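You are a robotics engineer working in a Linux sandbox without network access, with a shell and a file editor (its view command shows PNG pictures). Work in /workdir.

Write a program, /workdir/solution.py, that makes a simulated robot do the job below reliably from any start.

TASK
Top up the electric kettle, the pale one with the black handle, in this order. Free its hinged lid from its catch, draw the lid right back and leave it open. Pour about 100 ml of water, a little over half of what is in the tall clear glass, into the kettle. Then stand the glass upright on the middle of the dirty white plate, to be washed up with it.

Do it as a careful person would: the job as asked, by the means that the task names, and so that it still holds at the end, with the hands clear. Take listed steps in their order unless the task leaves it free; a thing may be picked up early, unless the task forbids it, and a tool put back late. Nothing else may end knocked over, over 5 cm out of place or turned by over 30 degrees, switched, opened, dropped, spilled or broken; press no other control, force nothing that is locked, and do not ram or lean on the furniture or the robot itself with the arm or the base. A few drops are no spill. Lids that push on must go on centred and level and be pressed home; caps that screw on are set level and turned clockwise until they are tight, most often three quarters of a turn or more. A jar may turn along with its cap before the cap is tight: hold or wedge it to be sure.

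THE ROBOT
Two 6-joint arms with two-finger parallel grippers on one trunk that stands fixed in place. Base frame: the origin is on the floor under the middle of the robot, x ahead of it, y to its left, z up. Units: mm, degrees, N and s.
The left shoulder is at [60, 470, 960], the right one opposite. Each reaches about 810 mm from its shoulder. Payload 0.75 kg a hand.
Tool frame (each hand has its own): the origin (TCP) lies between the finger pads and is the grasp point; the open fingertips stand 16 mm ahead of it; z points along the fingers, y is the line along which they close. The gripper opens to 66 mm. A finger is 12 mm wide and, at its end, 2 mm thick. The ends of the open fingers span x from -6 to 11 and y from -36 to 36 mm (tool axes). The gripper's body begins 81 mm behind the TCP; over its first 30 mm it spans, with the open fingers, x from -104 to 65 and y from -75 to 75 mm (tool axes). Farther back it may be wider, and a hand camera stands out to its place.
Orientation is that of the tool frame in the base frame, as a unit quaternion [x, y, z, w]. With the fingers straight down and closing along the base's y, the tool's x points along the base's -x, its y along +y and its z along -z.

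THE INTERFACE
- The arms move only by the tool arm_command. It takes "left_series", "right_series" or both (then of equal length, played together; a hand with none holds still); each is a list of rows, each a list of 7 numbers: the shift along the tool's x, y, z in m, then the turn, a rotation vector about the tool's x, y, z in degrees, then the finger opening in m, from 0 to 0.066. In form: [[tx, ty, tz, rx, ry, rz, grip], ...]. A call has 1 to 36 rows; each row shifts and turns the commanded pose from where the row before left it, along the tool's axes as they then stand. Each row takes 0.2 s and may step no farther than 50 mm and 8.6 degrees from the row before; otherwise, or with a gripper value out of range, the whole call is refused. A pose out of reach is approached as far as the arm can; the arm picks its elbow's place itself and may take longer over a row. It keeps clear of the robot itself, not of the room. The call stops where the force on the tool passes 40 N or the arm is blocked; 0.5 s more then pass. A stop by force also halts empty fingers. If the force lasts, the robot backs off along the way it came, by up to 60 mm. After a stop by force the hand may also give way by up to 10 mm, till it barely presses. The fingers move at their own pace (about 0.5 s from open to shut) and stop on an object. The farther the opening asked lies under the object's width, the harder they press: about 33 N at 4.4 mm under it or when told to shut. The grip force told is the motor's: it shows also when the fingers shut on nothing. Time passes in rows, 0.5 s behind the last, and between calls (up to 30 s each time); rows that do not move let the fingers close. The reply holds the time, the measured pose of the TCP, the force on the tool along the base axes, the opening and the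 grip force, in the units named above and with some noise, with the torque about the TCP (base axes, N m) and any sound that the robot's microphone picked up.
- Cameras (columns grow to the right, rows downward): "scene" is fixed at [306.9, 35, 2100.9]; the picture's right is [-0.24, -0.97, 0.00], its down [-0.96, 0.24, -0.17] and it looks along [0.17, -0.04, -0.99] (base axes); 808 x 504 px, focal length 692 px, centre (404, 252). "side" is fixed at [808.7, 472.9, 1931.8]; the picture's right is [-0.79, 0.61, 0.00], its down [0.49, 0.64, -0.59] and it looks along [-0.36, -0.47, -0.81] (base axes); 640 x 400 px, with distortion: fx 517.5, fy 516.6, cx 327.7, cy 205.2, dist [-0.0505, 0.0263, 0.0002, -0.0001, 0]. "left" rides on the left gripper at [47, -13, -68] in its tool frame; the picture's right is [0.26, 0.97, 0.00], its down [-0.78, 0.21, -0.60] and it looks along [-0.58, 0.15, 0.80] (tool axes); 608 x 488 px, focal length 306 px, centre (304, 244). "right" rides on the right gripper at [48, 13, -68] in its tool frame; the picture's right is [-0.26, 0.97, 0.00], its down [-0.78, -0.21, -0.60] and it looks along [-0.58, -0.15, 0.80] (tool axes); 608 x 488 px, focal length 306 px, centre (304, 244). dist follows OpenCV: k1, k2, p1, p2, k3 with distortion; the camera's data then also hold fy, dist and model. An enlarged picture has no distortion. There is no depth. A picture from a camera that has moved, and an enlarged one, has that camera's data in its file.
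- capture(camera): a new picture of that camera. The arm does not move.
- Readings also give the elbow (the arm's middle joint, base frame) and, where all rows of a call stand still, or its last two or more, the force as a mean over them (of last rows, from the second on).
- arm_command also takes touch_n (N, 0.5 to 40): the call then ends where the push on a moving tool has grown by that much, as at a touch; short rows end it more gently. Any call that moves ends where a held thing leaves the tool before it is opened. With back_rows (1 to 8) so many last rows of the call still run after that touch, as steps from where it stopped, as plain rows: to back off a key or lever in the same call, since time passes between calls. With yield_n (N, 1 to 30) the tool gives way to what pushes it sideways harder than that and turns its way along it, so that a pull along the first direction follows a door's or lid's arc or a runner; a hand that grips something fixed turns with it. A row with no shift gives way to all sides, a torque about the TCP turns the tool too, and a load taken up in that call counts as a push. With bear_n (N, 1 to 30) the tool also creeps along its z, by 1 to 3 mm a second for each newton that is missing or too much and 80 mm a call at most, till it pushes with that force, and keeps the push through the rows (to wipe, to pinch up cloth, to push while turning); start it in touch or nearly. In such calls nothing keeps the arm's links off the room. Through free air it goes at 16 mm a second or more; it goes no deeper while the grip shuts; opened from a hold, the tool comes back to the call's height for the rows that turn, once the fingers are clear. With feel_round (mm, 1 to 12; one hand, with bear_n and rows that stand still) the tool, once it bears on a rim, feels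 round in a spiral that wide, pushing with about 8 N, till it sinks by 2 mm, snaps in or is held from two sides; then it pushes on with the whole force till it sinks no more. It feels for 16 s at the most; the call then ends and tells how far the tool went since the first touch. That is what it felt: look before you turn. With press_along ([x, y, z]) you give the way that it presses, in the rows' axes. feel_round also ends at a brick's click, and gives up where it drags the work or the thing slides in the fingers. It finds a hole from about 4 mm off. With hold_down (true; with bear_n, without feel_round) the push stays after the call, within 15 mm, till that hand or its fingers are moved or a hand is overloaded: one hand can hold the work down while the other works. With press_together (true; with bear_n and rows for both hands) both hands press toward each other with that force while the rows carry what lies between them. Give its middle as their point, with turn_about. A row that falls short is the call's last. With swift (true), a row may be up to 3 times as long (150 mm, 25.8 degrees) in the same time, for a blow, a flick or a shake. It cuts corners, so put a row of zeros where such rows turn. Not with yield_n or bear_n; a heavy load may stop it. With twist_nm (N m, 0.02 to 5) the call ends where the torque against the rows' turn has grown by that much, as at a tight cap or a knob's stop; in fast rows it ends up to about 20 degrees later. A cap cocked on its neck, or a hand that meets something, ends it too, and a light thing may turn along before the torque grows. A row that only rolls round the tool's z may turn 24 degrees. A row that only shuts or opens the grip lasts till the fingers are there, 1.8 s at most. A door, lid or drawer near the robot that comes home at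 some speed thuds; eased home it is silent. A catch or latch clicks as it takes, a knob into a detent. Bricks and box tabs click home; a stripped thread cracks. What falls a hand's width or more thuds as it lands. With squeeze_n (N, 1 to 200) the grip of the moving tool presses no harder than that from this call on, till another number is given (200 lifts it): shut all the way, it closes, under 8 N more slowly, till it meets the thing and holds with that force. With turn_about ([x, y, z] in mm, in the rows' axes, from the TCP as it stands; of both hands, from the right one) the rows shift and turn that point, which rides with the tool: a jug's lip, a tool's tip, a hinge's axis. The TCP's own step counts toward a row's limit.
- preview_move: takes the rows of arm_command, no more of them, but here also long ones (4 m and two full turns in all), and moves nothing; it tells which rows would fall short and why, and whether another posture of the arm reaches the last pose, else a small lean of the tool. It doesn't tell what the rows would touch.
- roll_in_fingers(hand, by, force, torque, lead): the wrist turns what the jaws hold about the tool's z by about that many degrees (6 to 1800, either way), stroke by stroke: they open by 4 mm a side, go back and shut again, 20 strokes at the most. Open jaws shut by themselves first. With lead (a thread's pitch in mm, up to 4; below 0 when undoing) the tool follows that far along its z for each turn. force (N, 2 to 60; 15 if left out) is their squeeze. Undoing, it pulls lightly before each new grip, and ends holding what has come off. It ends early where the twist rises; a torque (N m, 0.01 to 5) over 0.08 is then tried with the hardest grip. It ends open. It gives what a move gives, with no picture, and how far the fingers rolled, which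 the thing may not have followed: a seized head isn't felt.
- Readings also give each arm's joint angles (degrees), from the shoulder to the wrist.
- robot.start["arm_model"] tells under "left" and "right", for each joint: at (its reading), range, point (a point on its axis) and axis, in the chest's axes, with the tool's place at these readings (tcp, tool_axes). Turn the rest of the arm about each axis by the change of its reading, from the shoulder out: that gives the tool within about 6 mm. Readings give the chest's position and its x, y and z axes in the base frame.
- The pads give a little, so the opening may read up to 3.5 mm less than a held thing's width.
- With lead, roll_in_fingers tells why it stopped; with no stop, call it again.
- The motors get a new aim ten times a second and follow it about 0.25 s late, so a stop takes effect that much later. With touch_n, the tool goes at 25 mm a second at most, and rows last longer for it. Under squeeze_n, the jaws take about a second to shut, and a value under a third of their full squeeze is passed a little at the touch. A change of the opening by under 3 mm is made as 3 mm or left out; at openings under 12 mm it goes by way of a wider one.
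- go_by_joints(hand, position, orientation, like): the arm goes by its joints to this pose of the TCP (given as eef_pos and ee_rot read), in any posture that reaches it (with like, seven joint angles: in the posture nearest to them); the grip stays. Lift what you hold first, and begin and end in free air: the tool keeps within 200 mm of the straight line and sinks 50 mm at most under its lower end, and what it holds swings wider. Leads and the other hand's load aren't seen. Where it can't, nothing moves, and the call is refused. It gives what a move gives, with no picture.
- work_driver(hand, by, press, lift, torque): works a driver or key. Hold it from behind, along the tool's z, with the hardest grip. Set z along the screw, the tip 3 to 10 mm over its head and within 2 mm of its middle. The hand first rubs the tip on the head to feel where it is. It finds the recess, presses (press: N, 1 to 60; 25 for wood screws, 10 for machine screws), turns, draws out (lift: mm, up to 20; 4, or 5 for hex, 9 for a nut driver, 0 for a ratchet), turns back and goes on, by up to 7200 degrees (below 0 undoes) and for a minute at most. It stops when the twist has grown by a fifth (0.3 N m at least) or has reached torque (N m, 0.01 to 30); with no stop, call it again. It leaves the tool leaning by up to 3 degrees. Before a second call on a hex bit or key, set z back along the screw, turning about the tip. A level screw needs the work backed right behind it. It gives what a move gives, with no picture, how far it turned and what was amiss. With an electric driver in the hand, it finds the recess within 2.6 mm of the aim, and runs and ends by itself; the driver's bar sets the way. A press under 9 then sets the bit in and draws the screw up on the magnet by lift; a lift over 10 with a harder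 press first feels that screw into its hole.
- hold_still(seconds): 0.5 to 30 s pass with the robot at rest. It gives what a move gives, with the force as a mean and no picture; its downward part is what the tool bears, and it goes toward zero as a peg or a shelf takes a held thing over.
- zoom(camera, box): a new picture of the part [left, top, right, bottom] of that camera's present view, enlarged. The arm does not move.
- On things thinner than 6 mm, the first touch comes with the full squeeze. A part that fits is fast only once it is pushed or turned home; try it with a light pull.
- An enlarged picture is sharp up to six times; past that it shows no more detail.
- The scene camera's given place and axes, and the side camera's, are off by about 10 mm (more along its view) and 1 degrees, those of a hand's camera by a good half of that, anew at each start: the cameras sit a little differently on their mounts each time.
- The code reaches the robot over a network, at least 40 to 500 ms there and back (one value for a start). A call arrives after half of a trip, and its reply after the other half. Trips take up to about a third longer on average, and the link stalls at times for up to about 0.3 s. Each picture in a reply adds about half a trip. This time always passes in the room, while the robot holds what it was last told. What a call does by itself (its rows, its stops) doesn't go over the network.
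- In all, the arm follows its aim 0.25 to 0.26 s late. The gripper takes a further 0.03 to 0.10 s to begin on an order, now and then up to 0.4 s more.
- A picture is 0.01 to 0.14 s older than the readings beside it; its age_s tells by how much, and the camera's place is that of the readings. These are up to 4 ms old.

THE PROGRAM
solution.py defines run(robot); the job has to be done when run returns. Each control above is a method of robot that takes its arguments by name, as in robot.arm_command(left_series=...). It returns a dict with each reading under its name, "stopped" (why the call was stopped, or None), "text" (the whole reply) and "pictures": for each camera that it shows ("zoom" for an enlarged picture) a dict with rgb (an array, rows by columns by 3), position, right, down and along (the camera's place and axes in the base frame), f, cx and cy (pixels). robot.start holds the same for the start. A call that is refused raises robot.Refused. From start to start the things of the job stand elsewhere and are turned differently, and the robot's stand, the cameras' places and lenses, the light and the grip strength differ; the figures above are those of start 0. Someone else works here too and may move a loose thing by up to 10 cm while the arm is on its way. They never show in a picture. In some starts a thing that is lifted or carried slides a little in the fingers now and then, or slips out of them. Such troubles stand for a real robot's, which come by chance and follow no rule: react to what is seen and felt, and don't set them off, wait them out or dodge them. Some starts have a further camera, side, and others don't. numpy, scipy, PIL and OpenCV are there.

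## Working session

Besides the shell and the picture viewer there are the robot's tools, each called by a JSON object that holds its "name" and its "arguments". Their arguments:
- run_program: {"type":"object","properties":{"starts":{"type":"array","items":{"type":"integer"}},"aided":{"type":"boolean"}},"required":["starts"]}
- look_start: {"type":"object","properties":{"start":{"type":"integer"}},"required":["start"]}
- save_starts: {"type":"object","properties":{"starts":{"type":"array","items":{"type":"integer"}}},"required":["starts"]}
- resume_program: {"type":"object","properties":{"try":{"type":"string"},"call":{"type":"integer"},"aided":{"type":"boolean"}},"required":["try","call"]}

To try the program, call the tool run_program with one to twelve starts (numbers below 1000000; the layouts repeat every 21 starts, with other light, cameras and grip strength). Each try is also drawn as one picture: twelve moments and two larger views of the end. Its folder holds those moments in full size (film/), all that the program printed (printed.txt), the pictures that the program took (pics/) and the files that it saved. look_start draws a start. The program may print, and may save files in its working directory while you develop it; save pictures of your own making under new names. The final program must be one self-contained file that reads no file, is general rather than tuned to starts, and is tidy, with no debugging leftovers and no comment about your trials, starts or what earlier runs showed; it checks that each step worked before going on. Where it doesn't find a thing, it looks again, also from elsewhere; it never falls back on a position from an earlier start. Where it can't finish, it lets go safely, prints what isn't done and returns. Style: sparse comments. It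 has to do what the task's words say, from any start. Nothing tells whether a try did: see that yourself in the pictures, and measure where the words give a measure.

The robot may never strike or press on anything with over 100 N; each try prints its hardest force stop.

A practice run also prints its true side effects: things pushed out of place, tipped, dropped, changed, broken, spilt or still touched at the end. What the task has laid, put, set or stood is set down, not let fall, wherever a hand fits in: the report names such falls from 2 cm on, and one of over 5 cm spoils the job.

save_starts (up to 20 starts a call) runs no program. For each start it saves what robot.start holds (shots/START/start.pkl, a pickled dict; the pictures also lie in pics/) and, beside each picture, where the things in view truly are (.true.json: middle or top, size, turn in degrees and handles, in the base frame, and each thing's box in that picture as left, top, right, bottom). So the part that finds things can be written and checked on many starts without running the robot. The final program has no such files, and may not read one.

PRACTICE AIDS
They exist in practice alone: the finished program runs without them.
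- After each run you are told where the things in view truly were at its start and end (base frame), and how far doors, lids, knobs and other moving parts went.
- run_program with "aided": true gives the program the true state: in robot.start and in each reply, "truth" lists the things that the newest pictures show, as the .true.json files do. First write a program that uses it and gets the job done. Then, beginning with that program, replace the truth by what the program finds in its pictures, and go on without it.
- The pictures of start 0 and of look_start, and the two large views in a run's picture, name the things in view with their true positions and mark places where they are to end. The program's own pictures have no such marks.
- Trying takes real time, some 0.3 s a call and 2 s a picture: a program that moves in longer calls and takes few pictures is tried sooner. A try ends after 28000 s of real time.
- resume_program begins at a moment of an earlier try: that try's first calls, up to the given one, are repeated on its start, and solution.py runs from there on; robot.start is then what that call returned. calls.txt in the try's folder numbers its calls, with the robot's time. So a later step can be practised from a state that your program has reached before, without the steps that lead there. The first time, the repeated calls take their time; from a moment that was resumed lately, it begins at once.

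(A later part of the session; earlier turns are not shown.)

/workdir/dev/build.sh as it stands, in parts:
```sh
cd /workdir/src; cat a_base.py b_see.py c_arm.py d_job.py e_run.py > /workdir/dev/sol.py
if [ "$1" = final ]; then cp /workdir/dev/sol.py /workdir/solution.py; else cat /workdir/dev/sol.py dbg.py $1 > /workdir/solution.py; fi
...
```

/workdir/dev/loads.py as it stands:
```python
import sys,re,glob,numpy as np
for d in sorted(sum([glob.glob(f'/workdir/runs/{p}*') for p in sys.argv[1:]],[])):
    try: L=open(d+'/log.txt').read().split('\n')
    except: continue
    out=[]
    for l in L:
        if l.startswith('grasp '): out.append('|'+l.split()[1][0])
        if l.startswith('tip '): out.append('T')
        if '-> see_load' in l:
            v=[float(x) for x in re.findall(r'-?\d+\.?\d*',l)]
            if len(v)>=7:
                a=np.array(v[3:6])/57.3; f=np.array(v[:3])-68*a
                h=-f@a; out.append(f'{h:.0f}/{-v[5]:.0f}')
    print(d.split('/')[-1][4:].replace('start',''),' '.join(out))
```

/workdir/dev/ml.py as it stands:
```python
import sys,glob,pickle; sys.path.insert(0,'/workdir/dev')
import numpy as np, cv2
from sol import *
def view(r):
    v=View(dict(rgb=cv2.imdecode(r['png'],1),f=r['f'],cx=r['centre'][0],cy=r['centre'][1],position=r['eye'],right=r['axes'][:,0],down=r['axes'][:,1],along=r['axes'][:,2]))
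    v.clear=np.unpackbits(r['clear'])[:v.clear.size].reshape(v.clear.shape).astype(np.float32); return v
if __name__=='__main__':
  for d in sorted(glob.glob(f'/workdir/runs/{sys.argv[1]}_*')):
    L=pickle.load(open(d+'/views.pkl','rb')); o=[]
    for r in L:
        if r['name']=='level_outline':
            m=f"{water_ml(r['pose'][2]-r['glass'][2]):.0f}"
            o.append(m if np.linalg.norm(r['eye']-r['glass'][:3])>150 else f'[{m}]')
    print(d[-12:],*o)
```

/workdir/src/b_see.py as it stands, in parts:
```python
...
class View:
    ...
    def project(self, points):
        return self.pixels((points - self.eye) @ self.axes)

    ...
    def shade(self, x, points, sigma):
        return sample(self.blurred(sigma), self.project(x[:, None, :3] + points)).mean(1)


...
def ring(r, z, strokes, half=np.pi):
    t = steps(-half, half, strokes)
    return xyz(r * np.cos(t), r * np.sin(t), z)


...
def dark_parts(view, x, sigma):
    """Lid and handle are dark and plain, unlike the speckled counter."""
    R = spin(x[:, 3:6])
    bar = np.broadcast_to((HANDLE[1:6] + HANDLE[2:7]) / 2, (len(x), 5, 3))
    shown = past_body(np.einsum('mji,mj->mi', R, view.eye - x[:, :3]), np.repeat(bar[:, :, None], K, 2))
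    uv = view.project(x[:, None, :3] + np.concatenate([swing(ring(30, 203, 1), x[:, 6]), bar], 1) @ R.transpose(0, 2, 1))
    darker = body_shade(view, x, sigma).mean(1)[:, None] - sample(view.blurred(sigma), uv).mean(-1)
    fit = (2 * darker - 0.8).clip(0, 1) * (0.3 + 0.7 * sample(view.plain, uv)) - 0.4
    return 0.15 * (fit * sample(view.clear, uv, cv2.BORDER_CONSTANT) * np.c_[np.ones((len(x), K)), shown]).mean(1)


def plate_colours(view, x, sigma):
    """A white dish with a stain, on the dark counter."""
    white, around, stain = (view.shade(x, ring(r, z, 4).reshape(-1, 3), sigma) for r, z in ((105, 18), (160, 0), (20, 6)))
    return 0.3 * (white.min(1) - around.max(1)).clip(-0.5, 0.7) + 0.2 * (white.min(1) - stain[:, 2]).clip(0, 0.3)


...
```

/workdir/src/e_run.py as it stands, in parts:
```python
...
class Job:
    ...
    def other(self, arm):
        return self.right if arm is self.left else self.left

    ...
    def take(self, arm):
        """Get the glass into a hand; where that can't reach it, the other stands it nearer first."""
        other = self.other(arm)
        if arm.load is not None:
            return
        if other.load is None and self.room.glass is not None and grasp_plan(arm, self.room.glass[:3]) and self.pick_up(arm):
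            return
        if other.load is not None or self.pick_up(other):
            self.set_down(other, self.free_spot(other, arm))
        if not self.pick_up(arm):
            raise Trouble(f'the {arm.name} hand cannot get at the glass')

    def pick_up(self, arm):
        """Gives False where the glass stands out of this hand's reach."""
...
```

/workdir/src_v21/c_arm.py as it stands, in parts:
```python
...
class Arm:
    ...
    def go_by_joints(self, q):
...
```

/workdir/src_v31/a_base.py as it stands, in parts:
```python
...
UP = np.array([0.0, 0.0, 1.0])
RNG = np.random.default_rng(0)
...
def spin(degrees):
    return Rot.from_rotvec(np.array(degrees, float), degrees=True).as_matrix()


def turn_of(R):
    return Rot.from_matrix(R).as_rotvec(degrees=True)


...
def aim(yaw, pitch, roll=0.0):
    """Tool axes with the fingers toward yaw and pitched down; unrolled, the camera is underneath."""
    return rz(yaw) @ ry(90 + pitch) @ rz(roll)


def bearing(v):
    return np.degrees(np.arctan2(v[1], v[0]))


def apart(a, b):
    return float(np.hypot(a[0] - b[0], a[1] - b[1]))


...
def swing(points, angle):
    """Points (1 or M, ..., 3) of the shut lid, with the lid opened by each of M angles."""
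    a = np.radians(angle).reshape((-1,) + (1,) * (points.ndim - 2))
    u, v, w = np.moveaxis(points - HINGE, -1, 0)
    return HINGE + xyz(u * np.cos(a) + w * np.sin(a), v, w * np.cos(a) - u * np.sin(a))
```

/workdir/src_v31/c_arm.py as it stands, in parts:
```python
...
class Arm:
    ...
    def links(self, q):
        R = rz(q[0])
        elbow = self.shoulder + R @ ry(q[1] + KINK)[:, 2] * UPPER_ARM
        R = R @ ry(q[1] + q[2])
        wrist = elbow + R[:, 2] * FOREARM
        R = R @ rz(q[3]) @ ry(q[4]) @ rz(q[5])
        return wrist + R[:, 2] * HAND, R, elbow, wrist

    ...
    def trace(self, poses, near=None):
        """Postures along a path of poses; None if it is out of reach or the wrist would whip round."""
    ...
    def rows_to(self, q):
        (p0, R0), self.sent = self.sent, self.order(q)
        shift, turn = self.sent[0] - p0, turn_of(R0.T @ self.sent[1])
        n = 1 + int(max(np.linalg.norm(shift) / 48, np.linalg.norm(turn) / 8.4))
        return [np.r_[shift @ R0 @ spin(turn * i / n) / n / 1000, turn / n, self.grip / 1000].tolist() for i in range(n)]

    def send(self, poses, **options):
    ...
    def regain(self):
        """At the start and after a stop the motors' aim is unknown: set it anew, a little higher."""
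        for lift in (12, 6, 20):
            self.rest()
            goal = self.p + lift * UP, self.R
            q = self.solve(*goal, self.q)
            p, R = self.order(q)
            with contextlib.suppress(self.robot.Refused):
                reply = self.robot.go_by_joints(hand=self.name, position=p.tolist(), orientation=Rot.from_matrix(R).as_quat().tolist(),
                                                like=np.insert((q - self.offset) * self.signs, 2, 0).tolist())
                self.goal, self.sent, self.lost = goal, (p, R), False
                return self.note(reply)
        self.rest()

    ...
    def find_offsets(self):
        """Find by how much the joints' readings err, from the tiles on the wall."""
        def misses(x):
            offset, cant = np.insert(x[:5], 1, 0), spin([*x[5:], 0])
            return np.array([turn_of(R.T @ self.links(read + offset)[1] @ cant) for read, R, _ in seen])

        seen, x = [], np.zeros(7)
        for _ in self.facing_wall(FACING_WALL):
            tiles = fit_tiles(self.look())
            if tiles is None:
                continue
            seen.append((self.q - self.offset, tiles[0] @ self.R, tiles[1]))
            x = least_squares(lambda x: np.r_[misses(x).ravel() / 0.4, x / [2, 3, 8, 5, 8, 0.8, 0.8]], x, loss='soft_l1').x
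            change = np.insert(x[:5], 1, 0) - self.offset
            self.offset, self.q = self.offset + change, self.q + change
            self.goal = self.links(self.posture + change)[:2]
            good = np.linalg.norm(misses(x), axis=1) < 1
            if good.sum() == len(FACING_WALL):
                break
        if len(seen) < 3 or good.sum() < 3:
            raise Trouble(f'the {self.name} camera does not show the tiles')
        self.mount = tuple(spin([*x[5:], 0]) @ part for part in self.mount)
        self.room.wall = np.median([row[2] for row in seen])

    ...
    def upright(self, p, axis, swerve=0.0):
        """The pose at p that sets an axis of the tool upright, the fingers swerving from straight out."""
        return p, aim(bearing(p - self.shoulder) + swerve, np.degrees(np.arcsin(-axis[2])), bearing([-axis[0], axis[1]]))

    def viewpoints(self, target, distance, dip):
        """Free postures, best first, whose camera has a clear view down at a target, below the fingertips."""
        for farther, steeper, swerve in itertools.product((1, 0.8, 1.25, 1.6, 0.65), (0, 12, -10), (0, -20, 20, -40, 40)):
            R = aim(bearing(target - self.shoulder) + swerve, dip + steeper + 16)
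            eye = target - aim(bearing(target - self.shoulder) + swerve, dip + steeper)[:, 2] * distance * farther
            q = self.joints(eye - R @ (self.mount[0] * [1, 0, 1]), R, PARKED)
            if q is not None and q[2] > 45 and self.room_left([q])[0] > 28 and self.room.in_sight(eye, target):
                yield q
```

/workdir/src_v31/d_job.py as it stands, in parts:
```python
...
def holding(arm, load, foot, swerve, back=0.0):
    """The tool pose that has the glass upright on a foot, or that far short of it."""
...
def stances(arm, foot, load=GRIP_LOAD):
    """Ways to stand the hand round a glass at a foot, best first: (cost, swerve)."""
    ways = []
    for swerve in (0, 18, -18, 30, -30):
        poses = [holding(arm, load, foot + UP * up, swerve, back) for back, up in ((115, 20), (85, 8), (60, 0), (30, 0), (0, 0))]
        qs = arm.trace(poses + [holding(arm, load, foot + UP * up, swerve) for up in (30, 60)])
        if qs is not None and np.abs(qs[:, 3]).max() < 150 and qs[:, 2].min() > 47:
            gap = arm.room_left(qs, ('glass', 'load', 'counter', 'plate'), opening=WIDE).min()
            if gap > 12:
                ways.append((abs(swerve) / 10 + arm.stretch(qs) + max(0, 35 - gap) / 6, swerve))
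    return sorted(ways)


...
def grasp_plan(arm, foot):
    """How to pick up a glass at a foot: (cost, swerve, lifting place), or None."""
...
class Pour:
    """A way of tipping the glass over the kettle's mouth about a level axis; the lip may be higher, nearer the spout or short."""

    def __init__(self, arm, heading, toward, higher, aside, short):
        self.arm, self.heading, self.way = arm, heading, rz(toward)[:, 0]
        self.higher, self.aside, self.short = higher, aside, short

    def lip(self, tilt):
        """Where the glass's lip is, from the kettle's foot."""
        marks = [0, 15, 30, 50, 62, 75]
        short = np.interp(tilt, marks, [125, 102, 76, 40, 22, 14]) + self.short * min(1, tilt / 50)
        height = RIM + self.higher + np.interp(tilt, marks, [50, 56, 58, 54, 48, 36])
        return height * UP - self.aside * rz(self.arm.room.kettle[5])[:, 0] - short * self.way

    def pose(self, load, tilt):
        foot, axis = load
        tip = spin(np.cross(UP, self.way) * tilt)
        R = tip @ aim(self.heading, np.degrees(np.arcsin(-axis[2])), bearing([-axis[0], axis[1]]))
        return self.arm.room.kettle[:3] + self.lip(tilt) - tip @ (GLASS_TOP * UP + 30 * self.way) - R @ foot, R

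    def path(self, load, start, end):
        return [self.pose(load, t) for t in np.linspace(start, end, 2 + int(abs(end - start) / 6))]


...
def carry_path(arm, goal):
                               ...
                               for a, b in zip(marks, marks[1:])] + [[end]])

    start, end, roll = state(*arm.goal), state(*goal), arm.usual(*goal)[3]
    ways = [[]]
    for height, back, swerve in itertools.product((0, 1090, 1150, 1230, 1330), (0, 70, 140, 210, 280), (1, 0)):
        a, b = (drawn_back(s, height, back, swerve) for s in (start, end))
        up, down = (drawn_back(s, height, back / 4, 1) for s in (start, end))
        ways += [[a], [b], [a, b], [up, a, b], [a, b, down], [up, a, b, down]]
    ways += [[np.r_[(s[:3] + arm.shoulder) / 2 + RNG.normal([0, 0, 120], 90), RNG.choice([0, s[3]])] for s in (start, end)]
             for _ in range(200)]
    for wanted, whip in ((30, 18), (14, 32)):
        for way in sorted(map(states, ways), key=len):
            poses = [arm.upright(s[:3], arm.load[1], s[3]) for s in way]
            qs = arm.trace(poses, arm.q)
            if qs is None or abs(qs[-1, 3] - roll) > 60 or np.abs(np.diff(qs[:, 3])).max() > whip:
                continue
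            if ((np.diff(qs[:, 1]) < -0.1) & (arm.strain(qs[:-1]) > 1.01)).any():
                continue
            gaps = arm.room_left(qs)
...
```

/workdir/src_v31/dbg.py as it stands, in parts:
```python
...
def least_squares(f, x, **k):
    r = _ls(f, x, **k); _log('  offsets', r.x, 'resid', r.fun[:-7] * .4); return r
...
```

```bash
cd /workdir; cp -r src src_v32; python3 - <<'E'
import sys; sys.path.insert(0,'/workdir/dev'); from ed import *
sub('b_see.py', """    uv = view.project(x[:, None, :3] + np.concatenate([swing(ring(30, 203, 1), x[:, 6]), bar], 1) @ R.transpose(0, 2, 1))
""", """    points = np.concatenate([swing(ring(30, 203, 1), x[:, 6]), bar], 1)
    uv = view.project(x[:, None, :3] + points @ R.transpose(0, 2, 1))
""")
sub('b_see.py', """    white, around, stain = (view.shade(x, ring(r, z, 4).reshape(-1, 3), sigma) for r, z in ((105, 18), (160, 0), (20, 6)))
""", """    rings = ring(105, 18, 4), ring(160, 0, 4), ring(20, 6, 4)
    white, around, stain = (view.shade(x, points.reshape(-1, 3), sigma) for points in rings)
""")
sub('c_arm.py', """        return [np.r_[shift @ R0 @ spin(turn * i / n) / n / 1000, turn / n, self.grip / 1000].tolist() for i in range(n)]
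""", """        shift, turn = shift @ R0 / n / 1000, turn / n
        return [np.r_[shift @ spin(turn * i), turn, self.grip / 1000].tolist() for i in range(n)]
""")
sub('c_arm.py', """                reply = self.robot.go_by_joints(hand=self.name, position=p.tolist(), orientation=Rot.from_matrix(R).as_quat().tolist(),
                                                like=np.insert((q - self.offset) * self.signs, 2, 0).tolist())
""", """                reply = self.robot.go_by_joints(
                    hand=self.name, position=p.tolist(), orientation=Rot.from_matrix(R).as_quat().tolist(),
                    like=np.insert((q - self.offset) * self.signs, 2, 0).tolist())
""")
sub('c_arm.py', """            return np.array([turn_of(R.T @ self.links(read + offset)[1] @ cant) for read, R, _ in seen])

""", """            return np.array([turn_of(R.T @ self.links(read + offset)[1] @ cant) for read, R, _ in seen])

        def errors(x):
            return np.r_[misses(x).ravel() / 0.4, x / [2, 3, 8, 5, 8, 0.8, 0.8]]

""")
sub('c_arm.py', """least_squares(lambda x: np.r_[misses(x).ravel() / 0.4, x / [2, 3, 8, 5, 8, 0.8, 0.8]], x, loss='soft_l1').x""", """least_squares(errors, x, loss='soft_l1').x""")
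sub('c_arm.py', """        return p, aim(bearing(p - self.shoulder) + swerve, np.degrees(np.arcsin(-axis[2])), bearing([-axis[0], axis[1]]))
""", """        return p, erect(axis, bearing(p - self.shoulder) + swerve)
""")
sub('d_job.py', """tip @ aim(self.heading, np.degrees(np.arcsin(-axis[2])), bearing([-axis[0], axis[1]]))""", """tip @ erect(axis, self.heading)""")
sub('a_base.py', """def apart(a, b):""", '''def erect(axis, yaw):
    """Tool axes with the fingers toward yaw that set a given axis of the tool upright."""
    return aim(yaw, np.degrees(np.arcsin(-axis[2])), bearing([-axis[0], axis[1]]))


def apart(a, b):''')
sub('c_arm.py', """        for farther, steeper, swerve in itertools.product((1, 0.8, 1.25, 1.6, 0.65), (0, 12, -10), (0, -20, 20, -40, 40)):
            R = aim(bearing(target - self.shoulder) + swerve, dip + steeper + 16)
            eye = target - aim(bearing(target - self.shoulder) + swerve, dip + steeper)[:, 2] * distance * farther
""", """        yaws = bearing(target - self.shoulder) + np.array([0, -20, 20, -40, 40])
        for farther, steeper, yaw in itertools.product((1, 0.8, 1.25, 1.6, 0.65), (0, 12, -10), yaws):
            R = aim(yaw, dip + steeper + 16)
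            eye = target - aim(yaw, dip + steeper)[:, 2] * distance * farther
""")
sub('d_job.py', """        poses = [holding(arm, load, foot + UP * up, swerve, back) for back, up in ((115, 20), (85, 8), (60, 0), (30, 0), (0, 0))]
        qs = arm.trace(poses + [holding(arm, load, foot + UP * up, swerve) for up in (30, 60)])
""", """        stations = (115, 20), (85, 8), (60, 0), (30, 0), (0, 0), (0, 30), (0, 60)
        qs = arm.trace([holding(arm, load, foot + UP * up, swerve, back) for back, up in stations])
""")
sub('d_job.py', '''    """A way of tipping the glass over the kettle's mouth about a level axis; the lip may be higher, nearer the spout or short."""''',
 '''    """A way of tipping the glass over the kettle's mouth; its lip may be higher, nearer the spout or short."""''')
sub('d_job.py', """    ways += [[np.r_[(s[:3] + arm.shoulder) / 2 + RNG.normal([0, 0, 120], 90), RNG.choice([0, s[3]])] for s in (start, end)]
             for _ in range(200)]
""", """    ways += [[np.r_[(s[:3] + arm.shoulder) / 2 + RNG.normal([0, 0, 120], 90), RNG.choice([0, s[3]])]
              for s in (start, end)] for _ in range(200)]
""")
sub('e_run.py', """        if other.load is None and self.room.glass is not None and grasp_plan(arm, self.room.glass[:3]) and self.pick_up(arm):
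            return
""", """        in_reach = other.load is None and self.room.glass is not None and grasp_plan(arm, self.room.glass[:3])
        if in_reach and self.pick_up(arm):
            return
""")
E
sh dev/build.sh; awk 'length>120{print FILENAME": "FNR": "length}' src/[a-e]_*.py; diff -r src src_v32 | grep -c '^[<>]'
```

```text
48
```

{"name": "run_program", "arguments": {"starts": [1036,1037,1038,1039,1040,1041,1042,1043,1044,1047,1048,1049]}}

```text
start 1036: the program ran to its end; ended at 298 s after 156 calls; force stops 0; side effects: none; picture: runs/033_start1036/film.png
truly, at the start (base frame, mm): kettle lid middle [367.0, 38.0, 1109.0], turned to -0.0 degrees (shut 0.0, open 82.0); tall glass middle [519.0, -167.0, 985.0], turned 144.0 degrees; electric kettle middle [390.0, 54.0, 1008.0], turned 37.0 degrees; plate top [430.0, -370.0, 916.0], turned -90.0 degrees; dinner plate middle [430.0, -370.0, 922.0], turned -90.0 degrees; dial middle [570.0, 570.0, 958.0], turned to 0.0 degrees (shut 0.0, open 355.0); dish brush middle [560.0, -555.0, 930.0], turned -82.0 degrees; kitchen timer middle [570.0, 570.0, 927.0], turned -65.0 degrees; fork middle [625.0, -555.0, 921.0], turned -87.0 degrees; cutlery drawer middle [489.0, -468.0, 774.0], slid to 0.0 (shut 0.0, open 420.0)
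truly, at the end (base frame, mm): kettle lid middle [407.0, 65.0, 1166.0], turned to 81.9 degrees (shut 0.0, open 82.0); tall glass middle [424.0, -372.0, 991.0], turned 89.0 degrees; electric kettle middle [390.0, 51.0, 1008.0], turned 38.0 degrees; plate top [430.0, -370.0, 916.0], turned -90.0 degrees; dinner plate middle [430.0, -370.0, 922.0], turned -90.0 degrees; dial middle [570.0, 570.0, 958.0], turned to 0.0 degrees (shut 0.0, open 355.0); kitchen timer middle [570.0, 570.0, 927.0], turned -65.0 degrees; dish brush middle [560.0, -555.0, 930.0], turned -82.0 degrees; fork middle [625.0, -555.0, 921.0], turned -87.0 degrees
truly, parts that move: kettle lid turns from 0 (shut) to 82 (open) degrees: -0 at the start, -0 to 82 on the way, 81.9 at the end; dial turns from 0 (shut) to 355 (open) degrees: 0 at the start, 0 to 0 on the way, 0 at the end; cutlery drawer slides from 0 (shut) to 420 (open) mm: 0 at the start, 0 to 0 on the way, 0 at the end; kettle switch turns from 0 (shut) to 14 (open) degrees: -0 at the start, -0 to -0 on the way, 0 at the end
swing_lid:l grasp:r 177ml tip:r 65ml(t78.1 m70) set_down:r

start 1037: the program ran to its end; ended at 402 s after 215 calls; force stops 0; side effects: none; picture: runs/033_start1037/film.png
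truly, at the start (base frame, mm): kettle lid middle [403.0, 176.0, 1109.0], turned to -0.0 degrees (shut 0.0, open 82.0); tall glass middle [429.0, -13.0, 985.0], turned -7.0 degrees; electric kettle middle [431.0, 182.0, 1008.0], turned 14.0 degrees; plate top [430.0, -270.0, 916.0], turned -90.0 degrees; dinner plate middle [430.0, -270.0, 922.0], turned -90.0 degrees; dish brush middle [560.0, -455.0, 930.0], turned -82.0 degrees; dial middle [570.0, 670.0, 958.0], turned to 0.0 degrees (shut 0.0, open 355.0); kitchen timer middle [570.0, 670.0, 927.0], turned -65.0 degrees; fork middle [625.0, -455.0, 921.0], turned -87.0 degrees
truly, at the end (base frame, mm): kettle lid middle [453.0, 189.0, 1166.0], turned to 81.9 degrees (shut 0.0, open 82.0); tall glass middle [430.0, -272.0, 991.0], turned -79.0 degrees; electric kettle middle [432.0, 184.0, 1008.0], turned 12.0 degrees; plate top [430.0, -270.0, 916.0], turned -90.0 degrees; dish brush middle [560.0, -455.0, 930.0], turned -82.0 degrees; dinner plate middle [430.0, -270.0, 922.0], turned -90.0 degrees; fork middle [625.0, -455.0, 921.0], turned -87.0 degrees
truly, parts that move: kettle lid turns from 0 (shut) to 82 (open) degrees: -0 at the start, -0 to 82 on the way, 81.9 at the end; dial turns from 0 (shut) to 355 (open) degrees: 0 at the start, 0 to 0 on the way, 0 at the end; kettle switch turns from 0 (shut) to 14 (open) degrees: -0 at the start, -0 to -0 on the way, 0 at the end
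swing_lid:l grasp:l 177ml tip:l 72ml(t78.6 m66) set_down:l grasp:r TROUBLE the glass has left the fingers grasp:r set_down:r

start 1038: the program ran to its end; ended at 396 s after 189 calls; force stops 0; side effects: none; picture: runs/033_start1038/film.png
truly, at the start (base frame, mm): kettle lid middle [604.0, 325.0, 1109.0], turned to -0.0 degrees (shut 0.0, open 82.0); tall glass middle [536.0, 29.0, 985.0], turned 172.0 degrees; electric kettle middle [606.0, 353.0, 1008.0], turned 86.0 degrees; plate top [480.0, -220.0, 916.0], turned -90.0 degrees; dinner plate middle [480.0, -220.0, 922.0], turned -90.0 degrees; dish brush middle [610.0, -405.0, 930.0], turned -82.0 degrees; fork middle [675.0, -405.0, 921.0], turned -87.0 degrees
truly, at the end (base frame, mm): kettle lid middle [607.0, 374.0, 1166.0], turned to 82.0 degrees (shut 0.0, open 82.0); tall glass middle [479.0, -220.0, 991.0], turned 150.0 degrees; electric kettle middle [606.0, 352.0, 1008.0], turned 86.0 degrees; plate top [480.0, -220.0, 916.0], turned -90.0 degrees; dish brush middle [610.0, -405.0, 930.0], turned -82.0 degrees; dinner plate middle [480.0, -220.0, 922.0], turned -90.0 degrees
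truly, parts that move: kettle lid turns from 0 (shut) to 82 (open) degrees: -0 at the start, -0 to 82 on the way, 82 at the end; cutlery drawer slides from 0 (shut) to 420 (open) mm: 0 at the start, 0 to 0 on the way, 0 at the end; kettle switch turns from 0 (shut) to 14 (open) degrees: -0 at the start, -0 to -0 on the way, 0 at the end; dial turns from 0 (shut) to 355 (open) degrees: 0 at the start, 0 to 0 on the way, 0 at the end
swing_lid:l grasp:l 177ml tip:l 77ml(t78.0 m71) set_down:l grasp:r set_down:r

start 1039: the program ran to its end; ended at 827 s after 400 calls; force stops 0; side effects: none; picture: runs/033_start1039/film.png
truly, at the start (base frame, mm): kettle lid middle [366.0, 103.0, 1109.0], turned to -0.0 degrees (shut 0.0, open 82.0); tall glass middle [409.0, -119.0, 985.0], turned -71.0 degrees; electric kettle middle [338.0, 103.0, 1008.0], turned -178.0 degrees; plate top [430.0, -370.0, 916.0], turned -90.0 degrees; dinner plate middle [430.0, -370.0, 922.0], turned -90.0 degrees; dial middle [570.0, 570.0, 958.0], turned to 0.0 degrees (shut 0.0, open 355.0); kettle switch middle [310.0, 199.0, 932.0], turned to -0.0 degrees (shut 0.0, open 14.0); dish brush middle [560.0, -555.0, 930.0], turned -82.0 degrees; kitchen timer middle [570.0, 570.0, 927.0], turned -65.0 degrees; fork middle [625.0, -555.0, 921.0], turned -87.0 degrees; cutlery drawer middle [489.0, -468.0, 774.0], slid to 0.0 (shut 0.0, open 420.0)
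truly, at the end (base frame, mm): kettle lid middle [316.0, 102.0, 1166.0], turned to 81.8 degrees (shut 0.0, open 82.0); tall glass middle [429.0, -370.0, 991.0], turned -117.0 degrees; electric kettle middle [338.0, 104.0, 1008.0], turned -178.0 degrees; plate top [430.0, -370.0, 916.0], turned -90.0 degrees; dinner plate middle [430.0, -370.0, 922.0], turned -90.0 degrees; dial middle [570.0, 570.0, 958.0], turned to 0.0 degrees (shut 0.0, open 355.0); dish brush middle [560.0, -555.0, 930.0], turned -82.0 degrees; kitchen timer middle [570.0, 570.0, 927.0], turned -65.0 degrees; kettle switch middle [310.0, 199.0, 932.0], turned to 0.0 degrees (shut 0.0, open 14.0); fork middle [625.0, -555.0, 921.0], turned -87.0 degrees
truly, parts that move: kettle lid turns from 0 (shut) to 82 (open) degrees: -0 at the start, -0 to 82 on the way, 81.8 at the end; dial turns from 0 (shut) to 355 (open) degrees: 0 at the start, 0 to 0 on the way, 0 at the end; kettle switch turns from 0 (shut) to 14 (open) degrees: -0 at the start, -0 to -0 on the way, 0 at the end; cutlery drawer slides from 0 (shut) to 420 (open) mm: 0 at the start, 0 to 0 on the way, 0 at the end
swing_lid:l grasp:r set_down:r grasp:l! grasp:l 177ml TROUBLE the left arm has no free way with the glass set_down:l grasp:l TROUBLE the left arm has no free way with the glass set_down:l grasp:l tip:l 82ml(t77.8 m73) set_down:l grasp:r TROUBLE the glass has left the fingers grasp:l set_down:l grasp:r set_down:r

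start 1040: the program ran to its end; ended at 395 s after 214 calls; force stops 0; side effects: none; picture: runs/033_start1040/film.png
truly, at the start (base frame, mm): kettle lid middle [563.0, 280.0, 1109.0], turned to -0.0 degrees (shut 0.0, open 82.0); tall glass middle [616.0, 0.0, 985.0], turned -135.0 degrees; electric kettle middle [589.0, 269.0, 1008.0], turned -22.0 degrees; plate top [580.0, -220.0, 916.0], turned -90.0 degrees; dinner plate middle [580.0, -220.0, 922.0], turned -90.0 degrees
truly, at the end (base frame, mm): kettle lid middle [612.0, 261.0, 1166.0], turned to 81.8 degrees (shut 0.0, open 82.0); tall glass middle [577.0, -222.0, 991.0], turned -161.0 degrees; electric kettle middle [591.0, 269.0, 1008.0], turned -21.0 degrees; plate top [580.0, -220.0, 916.0], turned -90.0 degrees
truly, parts that move: kettle lid turns from 0 (shut) to 82 (open) degrees: -0 at the start, -0 to 82 on the way, 81.8 at the end; kettle switch turns from 0 (shut) to 14 (open) degrees: -0 at the start, -0 to -0 on the way, 0 at the end; cutlery drawer slides from 0 (shut) to 420 (open) mm: 0 at the start, 0 to 0 on the way, 0 at the end
swing_lid:l grasp:l! grasp:l! grasp:l 175ml tip:l 63ml(t78.1 m70) set_down:l grasp:r set_down:r

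start 1041: the program ran to its end; ended at 431 s after 219 calls; force stops 0; side effects: none; picture: runs/033_start1041/film.png
truly, at the start (base frame, mm): kettle lid middle [612.0, 308.0, 1109.0], turned to -0.0 degrees (shut 0.0, open 82.0); tall glass middle [558.0, -77.0, 985.0], turned -49.0 degrees; electric kettle middle [613.0, 336.0, 1008.0], turned 90.0 degrees; plate top [530.0, -270.0, 916.0], turned -90.0 degrees; dinner plate middle [530.0, -270.0, 922.0], turned -90.0 degrees; dish brush middle [660.0, -455.0, 930.0], turned -82.0 degrees
truly, at the end (base frame, mm): kettle lid middle [614.0, 355.0, 1166.0], turned to 81.8 degrees (shut 0.0, open 82.0); tall glass middle [528.0, -270.0, 991.0], turned -67.0 degrees; electric kettle middle [615.0, 333.0, 1008.0], turned 89.0 degrees; plate top [530.0, -270.0, 916.0], turned -90.0 degrees; dinner plate middle [530.0, -270.0, 922.0], turned -90.0 degrees
truly, parts that move: kettle lid turns from 0 (shut) to 82 (open) degrees: -0 at the start, -0 to 82 on the way, 81.8 at the end; kettle switch turns from 0 (shut) to 14 (open) degrees: -0 at the start, -0 to -0 on the way, 0 at the end; dial turns from 0 (shut) to 355 (open) degrees: 0 at the start, 0 to 0 on the way, 0 at the end
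swing_lid:l grasp:l! grasp:l 177ml tip:l 72ml(t78.4 m68) set_down:l grasp:r set_down:r

start 1042: the program ran to its end; ended at 440 s after 206 calls; force stops 0; side effects: none; picture: runs/033_start1042/film.png
truly, at the start (base frame, mm): kettle lid middle [557.0, 201.0, 1109.0], turned to -0.0 degrees (shut 0.0, open 82.0); tall glass middle [578.0, 3.0, 985.0], turned 148.0 degrees; electric kettle middle [531.0, 212.0, 1008.0], turned 159.0 degrees; plate top [530.0, -270.0, 916.0], turned -90.0 degrees; kettle switch middle [544.0, 310.0, 932.0], turned to -0.0 degrees (shut 0.0, open 14.0); dinner plate middle [530.0, -270.0, 922.0], turned -90.0 degrees; dish brush middle [660.0, -455.0, 930.0], turned -82.0 degrees
truly, at the end (base frame, mm): kettle lid middle [508.0, 223.0, 1166.0], turned to 81.8 degrees (shut 0.0, open 82.0); tall glass middle [527.0, -273.0, 991.0], turned 88.0 degrees; electric kettle middle [529.0, 216.0, 1008.0], turned 160.0 degrees; plate top [530.0, -270.0, 916.0], turned -90.0 degrees; kettle switch middle [539.0, 315.0, 932.0], turned to 0.0 degrees (shut 0.0, open 14.0); dinner plate middle [530.0, -270.0, 922.0], turned -90.0 degrees; dish brush middle [660.0, -455.0, 930.0], turned -82.0 degrees
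truly, parts that move: kettle lid turns from 0 (shut) to 82 (open) degrees: -0 at the start, -0 to 82 on the way, 81.8 at the end; kettle switch turns from 0 (shut) to 14 (open) degrees: -0 at the start, -0 to -0 on the way, 0 at the end; dial turns from 0 (shut) to 355 (open) degrees: 0 at the start, 0 to 0 on the way, 0 at the end
swing_lid:l grasp:l 177ml tip:l 71ml(t78.1 m71) TROUBLE the left arm fell short set_down:l grasp:r set_down:r

start 1043: the program ran to its end; ended at 563 s after 258 calls; force stops 0; side effects: none; picture: runs/033_start1043/film.png
truly, at the start (base frame, mm): kettle lid middle [565.0, 278.0, 1109.0], turned to -0.0 degrees (shut 0.0, open 82.0); tall glass middle [645.0, -33.0, 985.0], turned 136.0 degrees; electric kettle middle [537.0, 285.0, 1008.0], turned 168.0 degrees; plate top [530.0, -270.0, 916.0], turned -90.0 degrees; kettle switch middle [534.0, 384.0, 932.0], turned to -0.0 degrees (shut 0.0, open 14.0); dinner plate middle [530.0, -270.0, 922.0], turned -90.0 degrees; dish brush middle [660.0, -455.0, 930.0], turned -82.0 degrees
truly, at the end (base frame, mm): kettle lid middle [513.0, 290.0, 1166.0], turned to 81.8 degrees (shut 0.0, open 82.0); tall glass middle [532.0, -273.0, 991.0], turned 119.0 degrees; electric kettle middle [535.0, 286.0, 1008.0], turned 168.0 degrees; plate top [530.0, -270.0, 916.0], turned -90.0 degrees; dinner plate middle [530.0, -270.0, 922.0], turned -90.0 degrees; dish brush middle [660.0, -455.0, 930.0], turned -82.0 degrees
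truly, parts that move: kettle lid turns from 0 (shut) to 82 (open) degrees: -0 at the start, -0 to 82 on the way, 81.8 at the end; kettle switch turns from 0 (shut) to 14 (open) degrees: -0 at the start, -0 to -0 on the way, 0 at the end; dial turns from 0 (shut) to 355 (open) degrees: 0 at the start, 0 to 0 on the way, 0 at the end
swing_lid:l grasp:r! grasp:r set_down:r grasp:l 177ml tip:l 71ml(t77.9 m72) set_down:l grasp:r set_down:r

start 1044: the program ran to its end; ended at 296 s after 153 calls; force stops 0; side effects: none; picture: runs/033_start1044/film.png
truly, at the start (base frame, mm): kettle lid middle [409.0, 105.0, 1109.0], turned to -0.0 degrees (shut 0.0, open 82.0); tall glass middle [487.0, -61.0, 985.0], turned -113.0 degrees; electric kettle middle [425.0, 128.0, 1008.0], turned 57.0 degrees; plate top [430.0, -270.0, 916.0], turned -90.0 degrees; dinner plate middle [430.0, -270.0, 922.0], turned -90.0 degrees; dish brush middle [560.0, -455.0, 930.0], turned -82.0 degrees; dial middle [570.0, 670.0, 958.0], turned to 0.0 degrees (shut 0.0, open 355.0); fork middle [625.0, -455.0, 921.0], turned -87.0 degrees; kitchen timer middle [570.0, 670.0, 927.0], turned -65.0 degrees; cutlery drawer middle [489.0, -369.0, 774.0], slid to 0.0 (shut 0.0, open 420.0)
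truly, at the end (base frame, mm): kettle lid middle [435.0, 145.0, 1166.0], turned to 81.8 degrees (shut 0.0, open 82.0); tall glass middle [429.0, -270.0, 991.0], turned -158.0 degrees; electric kettle middle [423.0, 127.0, 1008.0], turned 56.0 degrees; plate top [430.0, -270.0, 916.0], turned -90.0 degrees; dish brush middle [560.0, -455.0, 930.0], turned -82.0 degrees; dinner plate middle [430.0, -270.0, 922.0], turned -90.0 degrees; dial middle [570.0, 670.0, 958.0], turned to 0.0 degrees (shut 0.0, open 355.0); fork middle [625.0, -455.0, 921.0], turned -87.0 degrees; kitchen timer middle [570.0, 670.0, 927.0], turned -65.0 degrees
truly, parts that move: kettle lid turns from 0 (shut) to 82 (open) degrees: -0 at the start, -0 to 82 on the way, 81.8 at the end; dial turns from 0 (shut) to 355 (open) degrees: 0 at the start, 0 to 0 on the way, 0 at the end; cutlery drawer slides from 0 (shut) to 420 (open) mm: 0 at the start, 0 to 0 on the way, 0 at the end; kettle switch turns from 0 (shut) to 14 (open) degrees: -0 at the start, -0 to -0 on the way, 0 at the end
swing_lid:l grasp:r 177ml tip:r 66ml(t78.7 m65) set_down:r

start 1047: the program ran to its end; ended at 320 s after 150 calls; force stops 0; side effects: none; picture: runs/033_start1047/film.png
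truly, at the start (base frame, mm): kettle lid middle [475.0, 115.0, 1109.0], turned to -0.0 degrees (shut 0.0, open 82.0); tall glass middle [441.0, -75.0, 985.0], turned -99.0 degrees; electric kettle middle [476.0, 143.0, 1008.0], turned 88.0 degrees; plate top [430.0, -320.0, 916.0], turned -90.0 degrees; dinner plate middle [430.0, -320.0, 922.0], turned -90.0 degrees; dish brush middle [560.0, -505.0, 930.0], turned -82.0 degrees; dial middle [570.0, 620.0, 958.0], turned to 0.0 degrees (shut 0.0, open 355.0); kitchen timer middle [570.0, 620.0, 927.0], turned -65.0 degrees; fork middle [625.0, -505.0, 921.0], turned -87.0 degrees; cutlery drawer middle [489.0, -418.0, 774.0], slid to 0.0 (shut 0.0, open 420.0)
truly, at the end (base frame, mm): kettle lid middle [474.0, 168.0, 1166.0], turned to 81.8 degrees (shut 0.0, open 82.0); tall glass middle [427.0, -319.0, 991.0], turned -150.0 degrees; electric kettle middle [474.0, 146.0, 1008.0], turned 88.0 degrees; plate top [430.0, -320.0, 916.0], turned -90.0 degrees; dinner plate middle [430.0, -320.0, 922.0], turned -90.0 degrees; dish brush middle [560.0, -505.0, 930.0], turned -82.0 degrees; dial middle [570.0, 620.0, 958.0], turned to 0.0 degrees (shut 0.0, open 355.0); kitchen timer middle [570.0, 620.0, 927.0], turned -65.0 degrees; fork middle [625.0, -505.0, 921.0], turned -87.0 degrees
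truly, parts that move: kettle lid turns from 0 (shut) to 82 (open) degrees: -0 at the start, -0 to 82 on the way, 81.8 at the end; dial turns from 0 (shut) to 355 (open) degrees: 0 at the start, 0 to 0 on the way, 0 at the end; cutlery drawer slides from 0 (shut) to 420 (open) mm: 0 at the start, 0 to 0 on the way, 0 at the end; kettle switch turns from 0 (shut) to 14 (open) degrees: -0 at the start, -0 to -0 on the way, 0 at the end
swing_lid:l grasp:r 176ml tip:r 64ml(t78.3 m69) set_down:r

start 1048: the program ran to its end; ended at 426 s after 208 calls; force stops 0; side effects: none; picture: runs/033_start1048/film.png
truly, at the start (base frame, mm): kettle lid middle [459.0, -8.0, 1109.0], turned to -0.0 degrees (shut 0.0, open 82.0); tall glass middle [390.0, -185.0, 985.0], turned -13.0 degrees; electric kettle middle [450.0, 18.0, 1008.0], turned 111.0 degrees; plate top [430.0, -370.0, 916.0], turned -90.0 degrees; dinner plate middle [430.0, -370.0, 922.0], turned -90.0 degrees; dial middle [570.0, 570.0, 958.0], turned to 0.0 degrees (shut 0.0, open 355.0); dish brush middle [560.0, -555.0, 930.0], turned -82.0 degrees; kitchen timer middle [570.0, 570.0, 927.0], turned -65.0 degrees; fork middle [625.0, -555.0, 921.0], turned -87.0 degrees; cutlery drawer middle [489.0, -468.0, 774.0], slid to 0.0 (shut 0.0, open 420.0)
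truly, at the end (base frame, mm): kettle lid middle [442.0, 42.0, 1166.0], turned to 81.9 degrees (shut 0.0, open 82.0); tall glass middle [428.0, -374.0, 991.0], turned -41.0 degrees; electric kettle middle [450.0, 21.0, 1008.0], turned 109.0 degrees; plate top [430.0, -370.0, 916.0], turned -90.0 degrees; dinner plate middle [430.0, -370.0, 922.0], turned -90.0 degrees; dial middle [570.0, 570.0, 958.0], turned to 0.0 degrees (shut 0.0, open 355.0); kitchen timer middle [570.0, 570.0, 927.0], turned -65.0 degrees; dish brush middle [560.0, -555.0, 930.0], turned -82.0 degrees; fork middle [625.0, -555.0, 921.0], turned -87.0 degrees
truly, parts that move: kettle lid turns from 0 (shut) to 82 (open) degrees: -0 at the start, -0 to 82 on the way, 81.9 at the end; dial turns from 0 (shut) to 355 (open) degrees: 0 at the start, 0 to 0 on the way, 0 at the end; cutlery drawer slides from 0 (shut) to 420 (open) mm: 0 at the start, 0 to 0 on the way, 0 at the end; kettle switch turns from 0 (shut) to 14 (open) degrees: -0 at the start, -0 to -0 on the way, 0 at the end
swing_lid:r grasp:r! grasp:r 176ml tip:r 67ml(t78.5 m67) set_down:r

start 1049: the program ran to its end; ended at 344 s after 172 calls; force stops 0; side effects: none; picture: runs/033_start1049/film.png
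truly, at the start (base frame, mm): kettle lid middle [382.0, 110.0, 1109.0], turned to -0.0 degrees (shut 0.0, open 82.0); tall glass middle [481.0, -110.0, 985.0], turned -89.0 degrees; electric kettle middle [410.0, 109.0, 1008.0], turned 1.0 degrees; plate top [430.0, -370.0, 916.0], turned -90.0 degrees; dinner plate middle [430.0, -370.0, 922.0], turned -90.0 degrees; dial middle [570.0, 570.0, 958.0], turned to 0.0 degrees (shut 0.0, open 355.0); dish brush middle [560.0, -555.0, 930.0], turned -82.0 degrees; kitchen timer middle [570.0, 570.0, 927.0], turned -65.0 degrees; fork middle [625.0, -555.0, 921.0], turned -87.0 degrees; cutlery drawer middle [489.0, -468.0, 774.0], slid to 0.0 (shut 0.0, open 420.0)
truly, at the end (base frame, mm): kettle lid middle [433.0, 110.0, 1166.0], turned to 81.8 degrees (shut 0.0, open 82.0); tall glass middle [428.0, -370.0, 991.0], turned -84.0 degrees; electric kettle middle [411.0, 109.0, 1008.0], turned 1.0 degrees; plate top [430.0, -370.0, 916.0], turned -90.0 degrees; dinner plate middle [430.0, -370.0, 922.0], turned -90.0 degrees; dial middle [570.0, 570.0, 958.0], turned to 0.0 degrees (shut 0.0, open 355.0); dish brush middle [560.0, -555.0, 930.0], turned -82.0 degrees; kitchen timer middle [570.0, 570.0, 927.0], turned -65.0 degrees; fork middle [625.0, -555.0, 921.0], turned -87.0 degrees
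truly, parts that move: kettle lid turns from 0 (shut) to 82 (open) degrees: -0 at the start, -0 to 82 on the way, 81.8 at the end; dial turns from 0 (shut) to 355 (open) degrees: 0 at the start, 0 to 0 on the way, 0 at the end; cutlery drawer slides from 0 (shut) to 420 (open) mm: 0 at the start, 0 to 0 on the way, 0 at the end; kettle switch turns from 0 (shut) to 14 (open) degrees: -0 at the start, -0 to -0 on the way, 0 at the end
swing_lid:l! swing_lid:l grasp:r 178ml tip:r 65ml(t77.9 m72) set_down:r
```

```bash
cd /workdir; python3 dev/ml.py 033; python3 dev/loads.py 033
```

```text
33_start1036 178 176 [65] 75
33_start1037 177 176 [72] 76 73 73
33_start1038 178 176 [77] 87 85
33_start1039 177 177 179 180 177 175 [82] 90 106 90 87
33_start1040 176 175 175 176 [63] 75 74
33_start1041 177 177 178 [72] 81 80
33_start1042 177 178 [71] 81 79
33_start1043 178 177 177 175 [71] 77 76
33_start1044 177 177 [66] 68
33_start1047 176 176 [34] 63
33_start1048 175 177 177 [66] [53] 73
33_start1049 177 178 [65] 71
1036 |r 70/14 70/14 70/14 68/14 72/15 70/14 69/13 T 72/16 73/14 73/16 73/16 70/15
1037 |l 72/15 71/14 72/14 72/14 T 71/14 72/13 74/15 70/13 |r 68/14 72/14 |r 68/13 68/14 68/13 76/15 79/16
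1038 |l 71/13 71/13 70/13 76/16 75/16 75/16 T 76/16 75/17 72/13 73/13 74/16 |r 71/14 71/14 72/13 71/14
1039 |r 71/14 71/14 71/15 |l |l 70/15 69/15 69/14 |l 70/15 69/14 69/14 |l 71/14 72/14 73/15 68/13 71/16 71/16 71/15 74/16 74/16 T 73/16 74/20 71/22 70/22 72/19 68/13 73/13 76/18 |r 70/13 71/14 |l 71/13 71/14 127/12 |r 71/14 71/14 71/15 72/15 72/15
1040 |l |l |l 72/14 72/14 71/14 76/15 74/12 74/13 T 76/15 73/13 72/13 72/14 71/13 |r 71/14 72/14 71/14 71/14
1041 |l 73/13 105/13 |l 72/13 72/14 72/13 72/14 71/13 71/13 T 71/13 72/13 77/15 77/15 77/15 |r 71/14 71/14 71/14 73/14
1042 |l 70/14 72/15 71/14 71/14 70/14 68/12 70/14 70/14 T 72/14 70/14 69/13 71/14 73/15 72/14 72/14 |r 72/14 70/13 73/14 73/15
1043 |r 70/15 98/12 |r 70/15 70/15 72/16 |l 72/15 72/16 69/14 72/15 71/15 71/14 71/14 T 71/15 71/15 69/14 69/14 72/15 70/14 69/14 |r 69/14 69/14 69/14 70/15
1044 |r 71/13 70/14 71/14 68/14 72/14 71/14 T 71/14 71/14 69/13 71/14 70/14
1047 |r 71/14 71/15 72/15 73/15 73/15 T 72/16 72/16 72/16 72/16 72/15
1048 |r 68/13 101/11 |r 68/13 70/14 71/15 72/15 72/15 71/15 T 73/16 78/24 77/21 77/21 84/24 87/25 87/24
1049 |r 70/14 73/14 70/14 71/14 70/14 70/14 T 69/14 68/13 68/13 68/13 69/13
```

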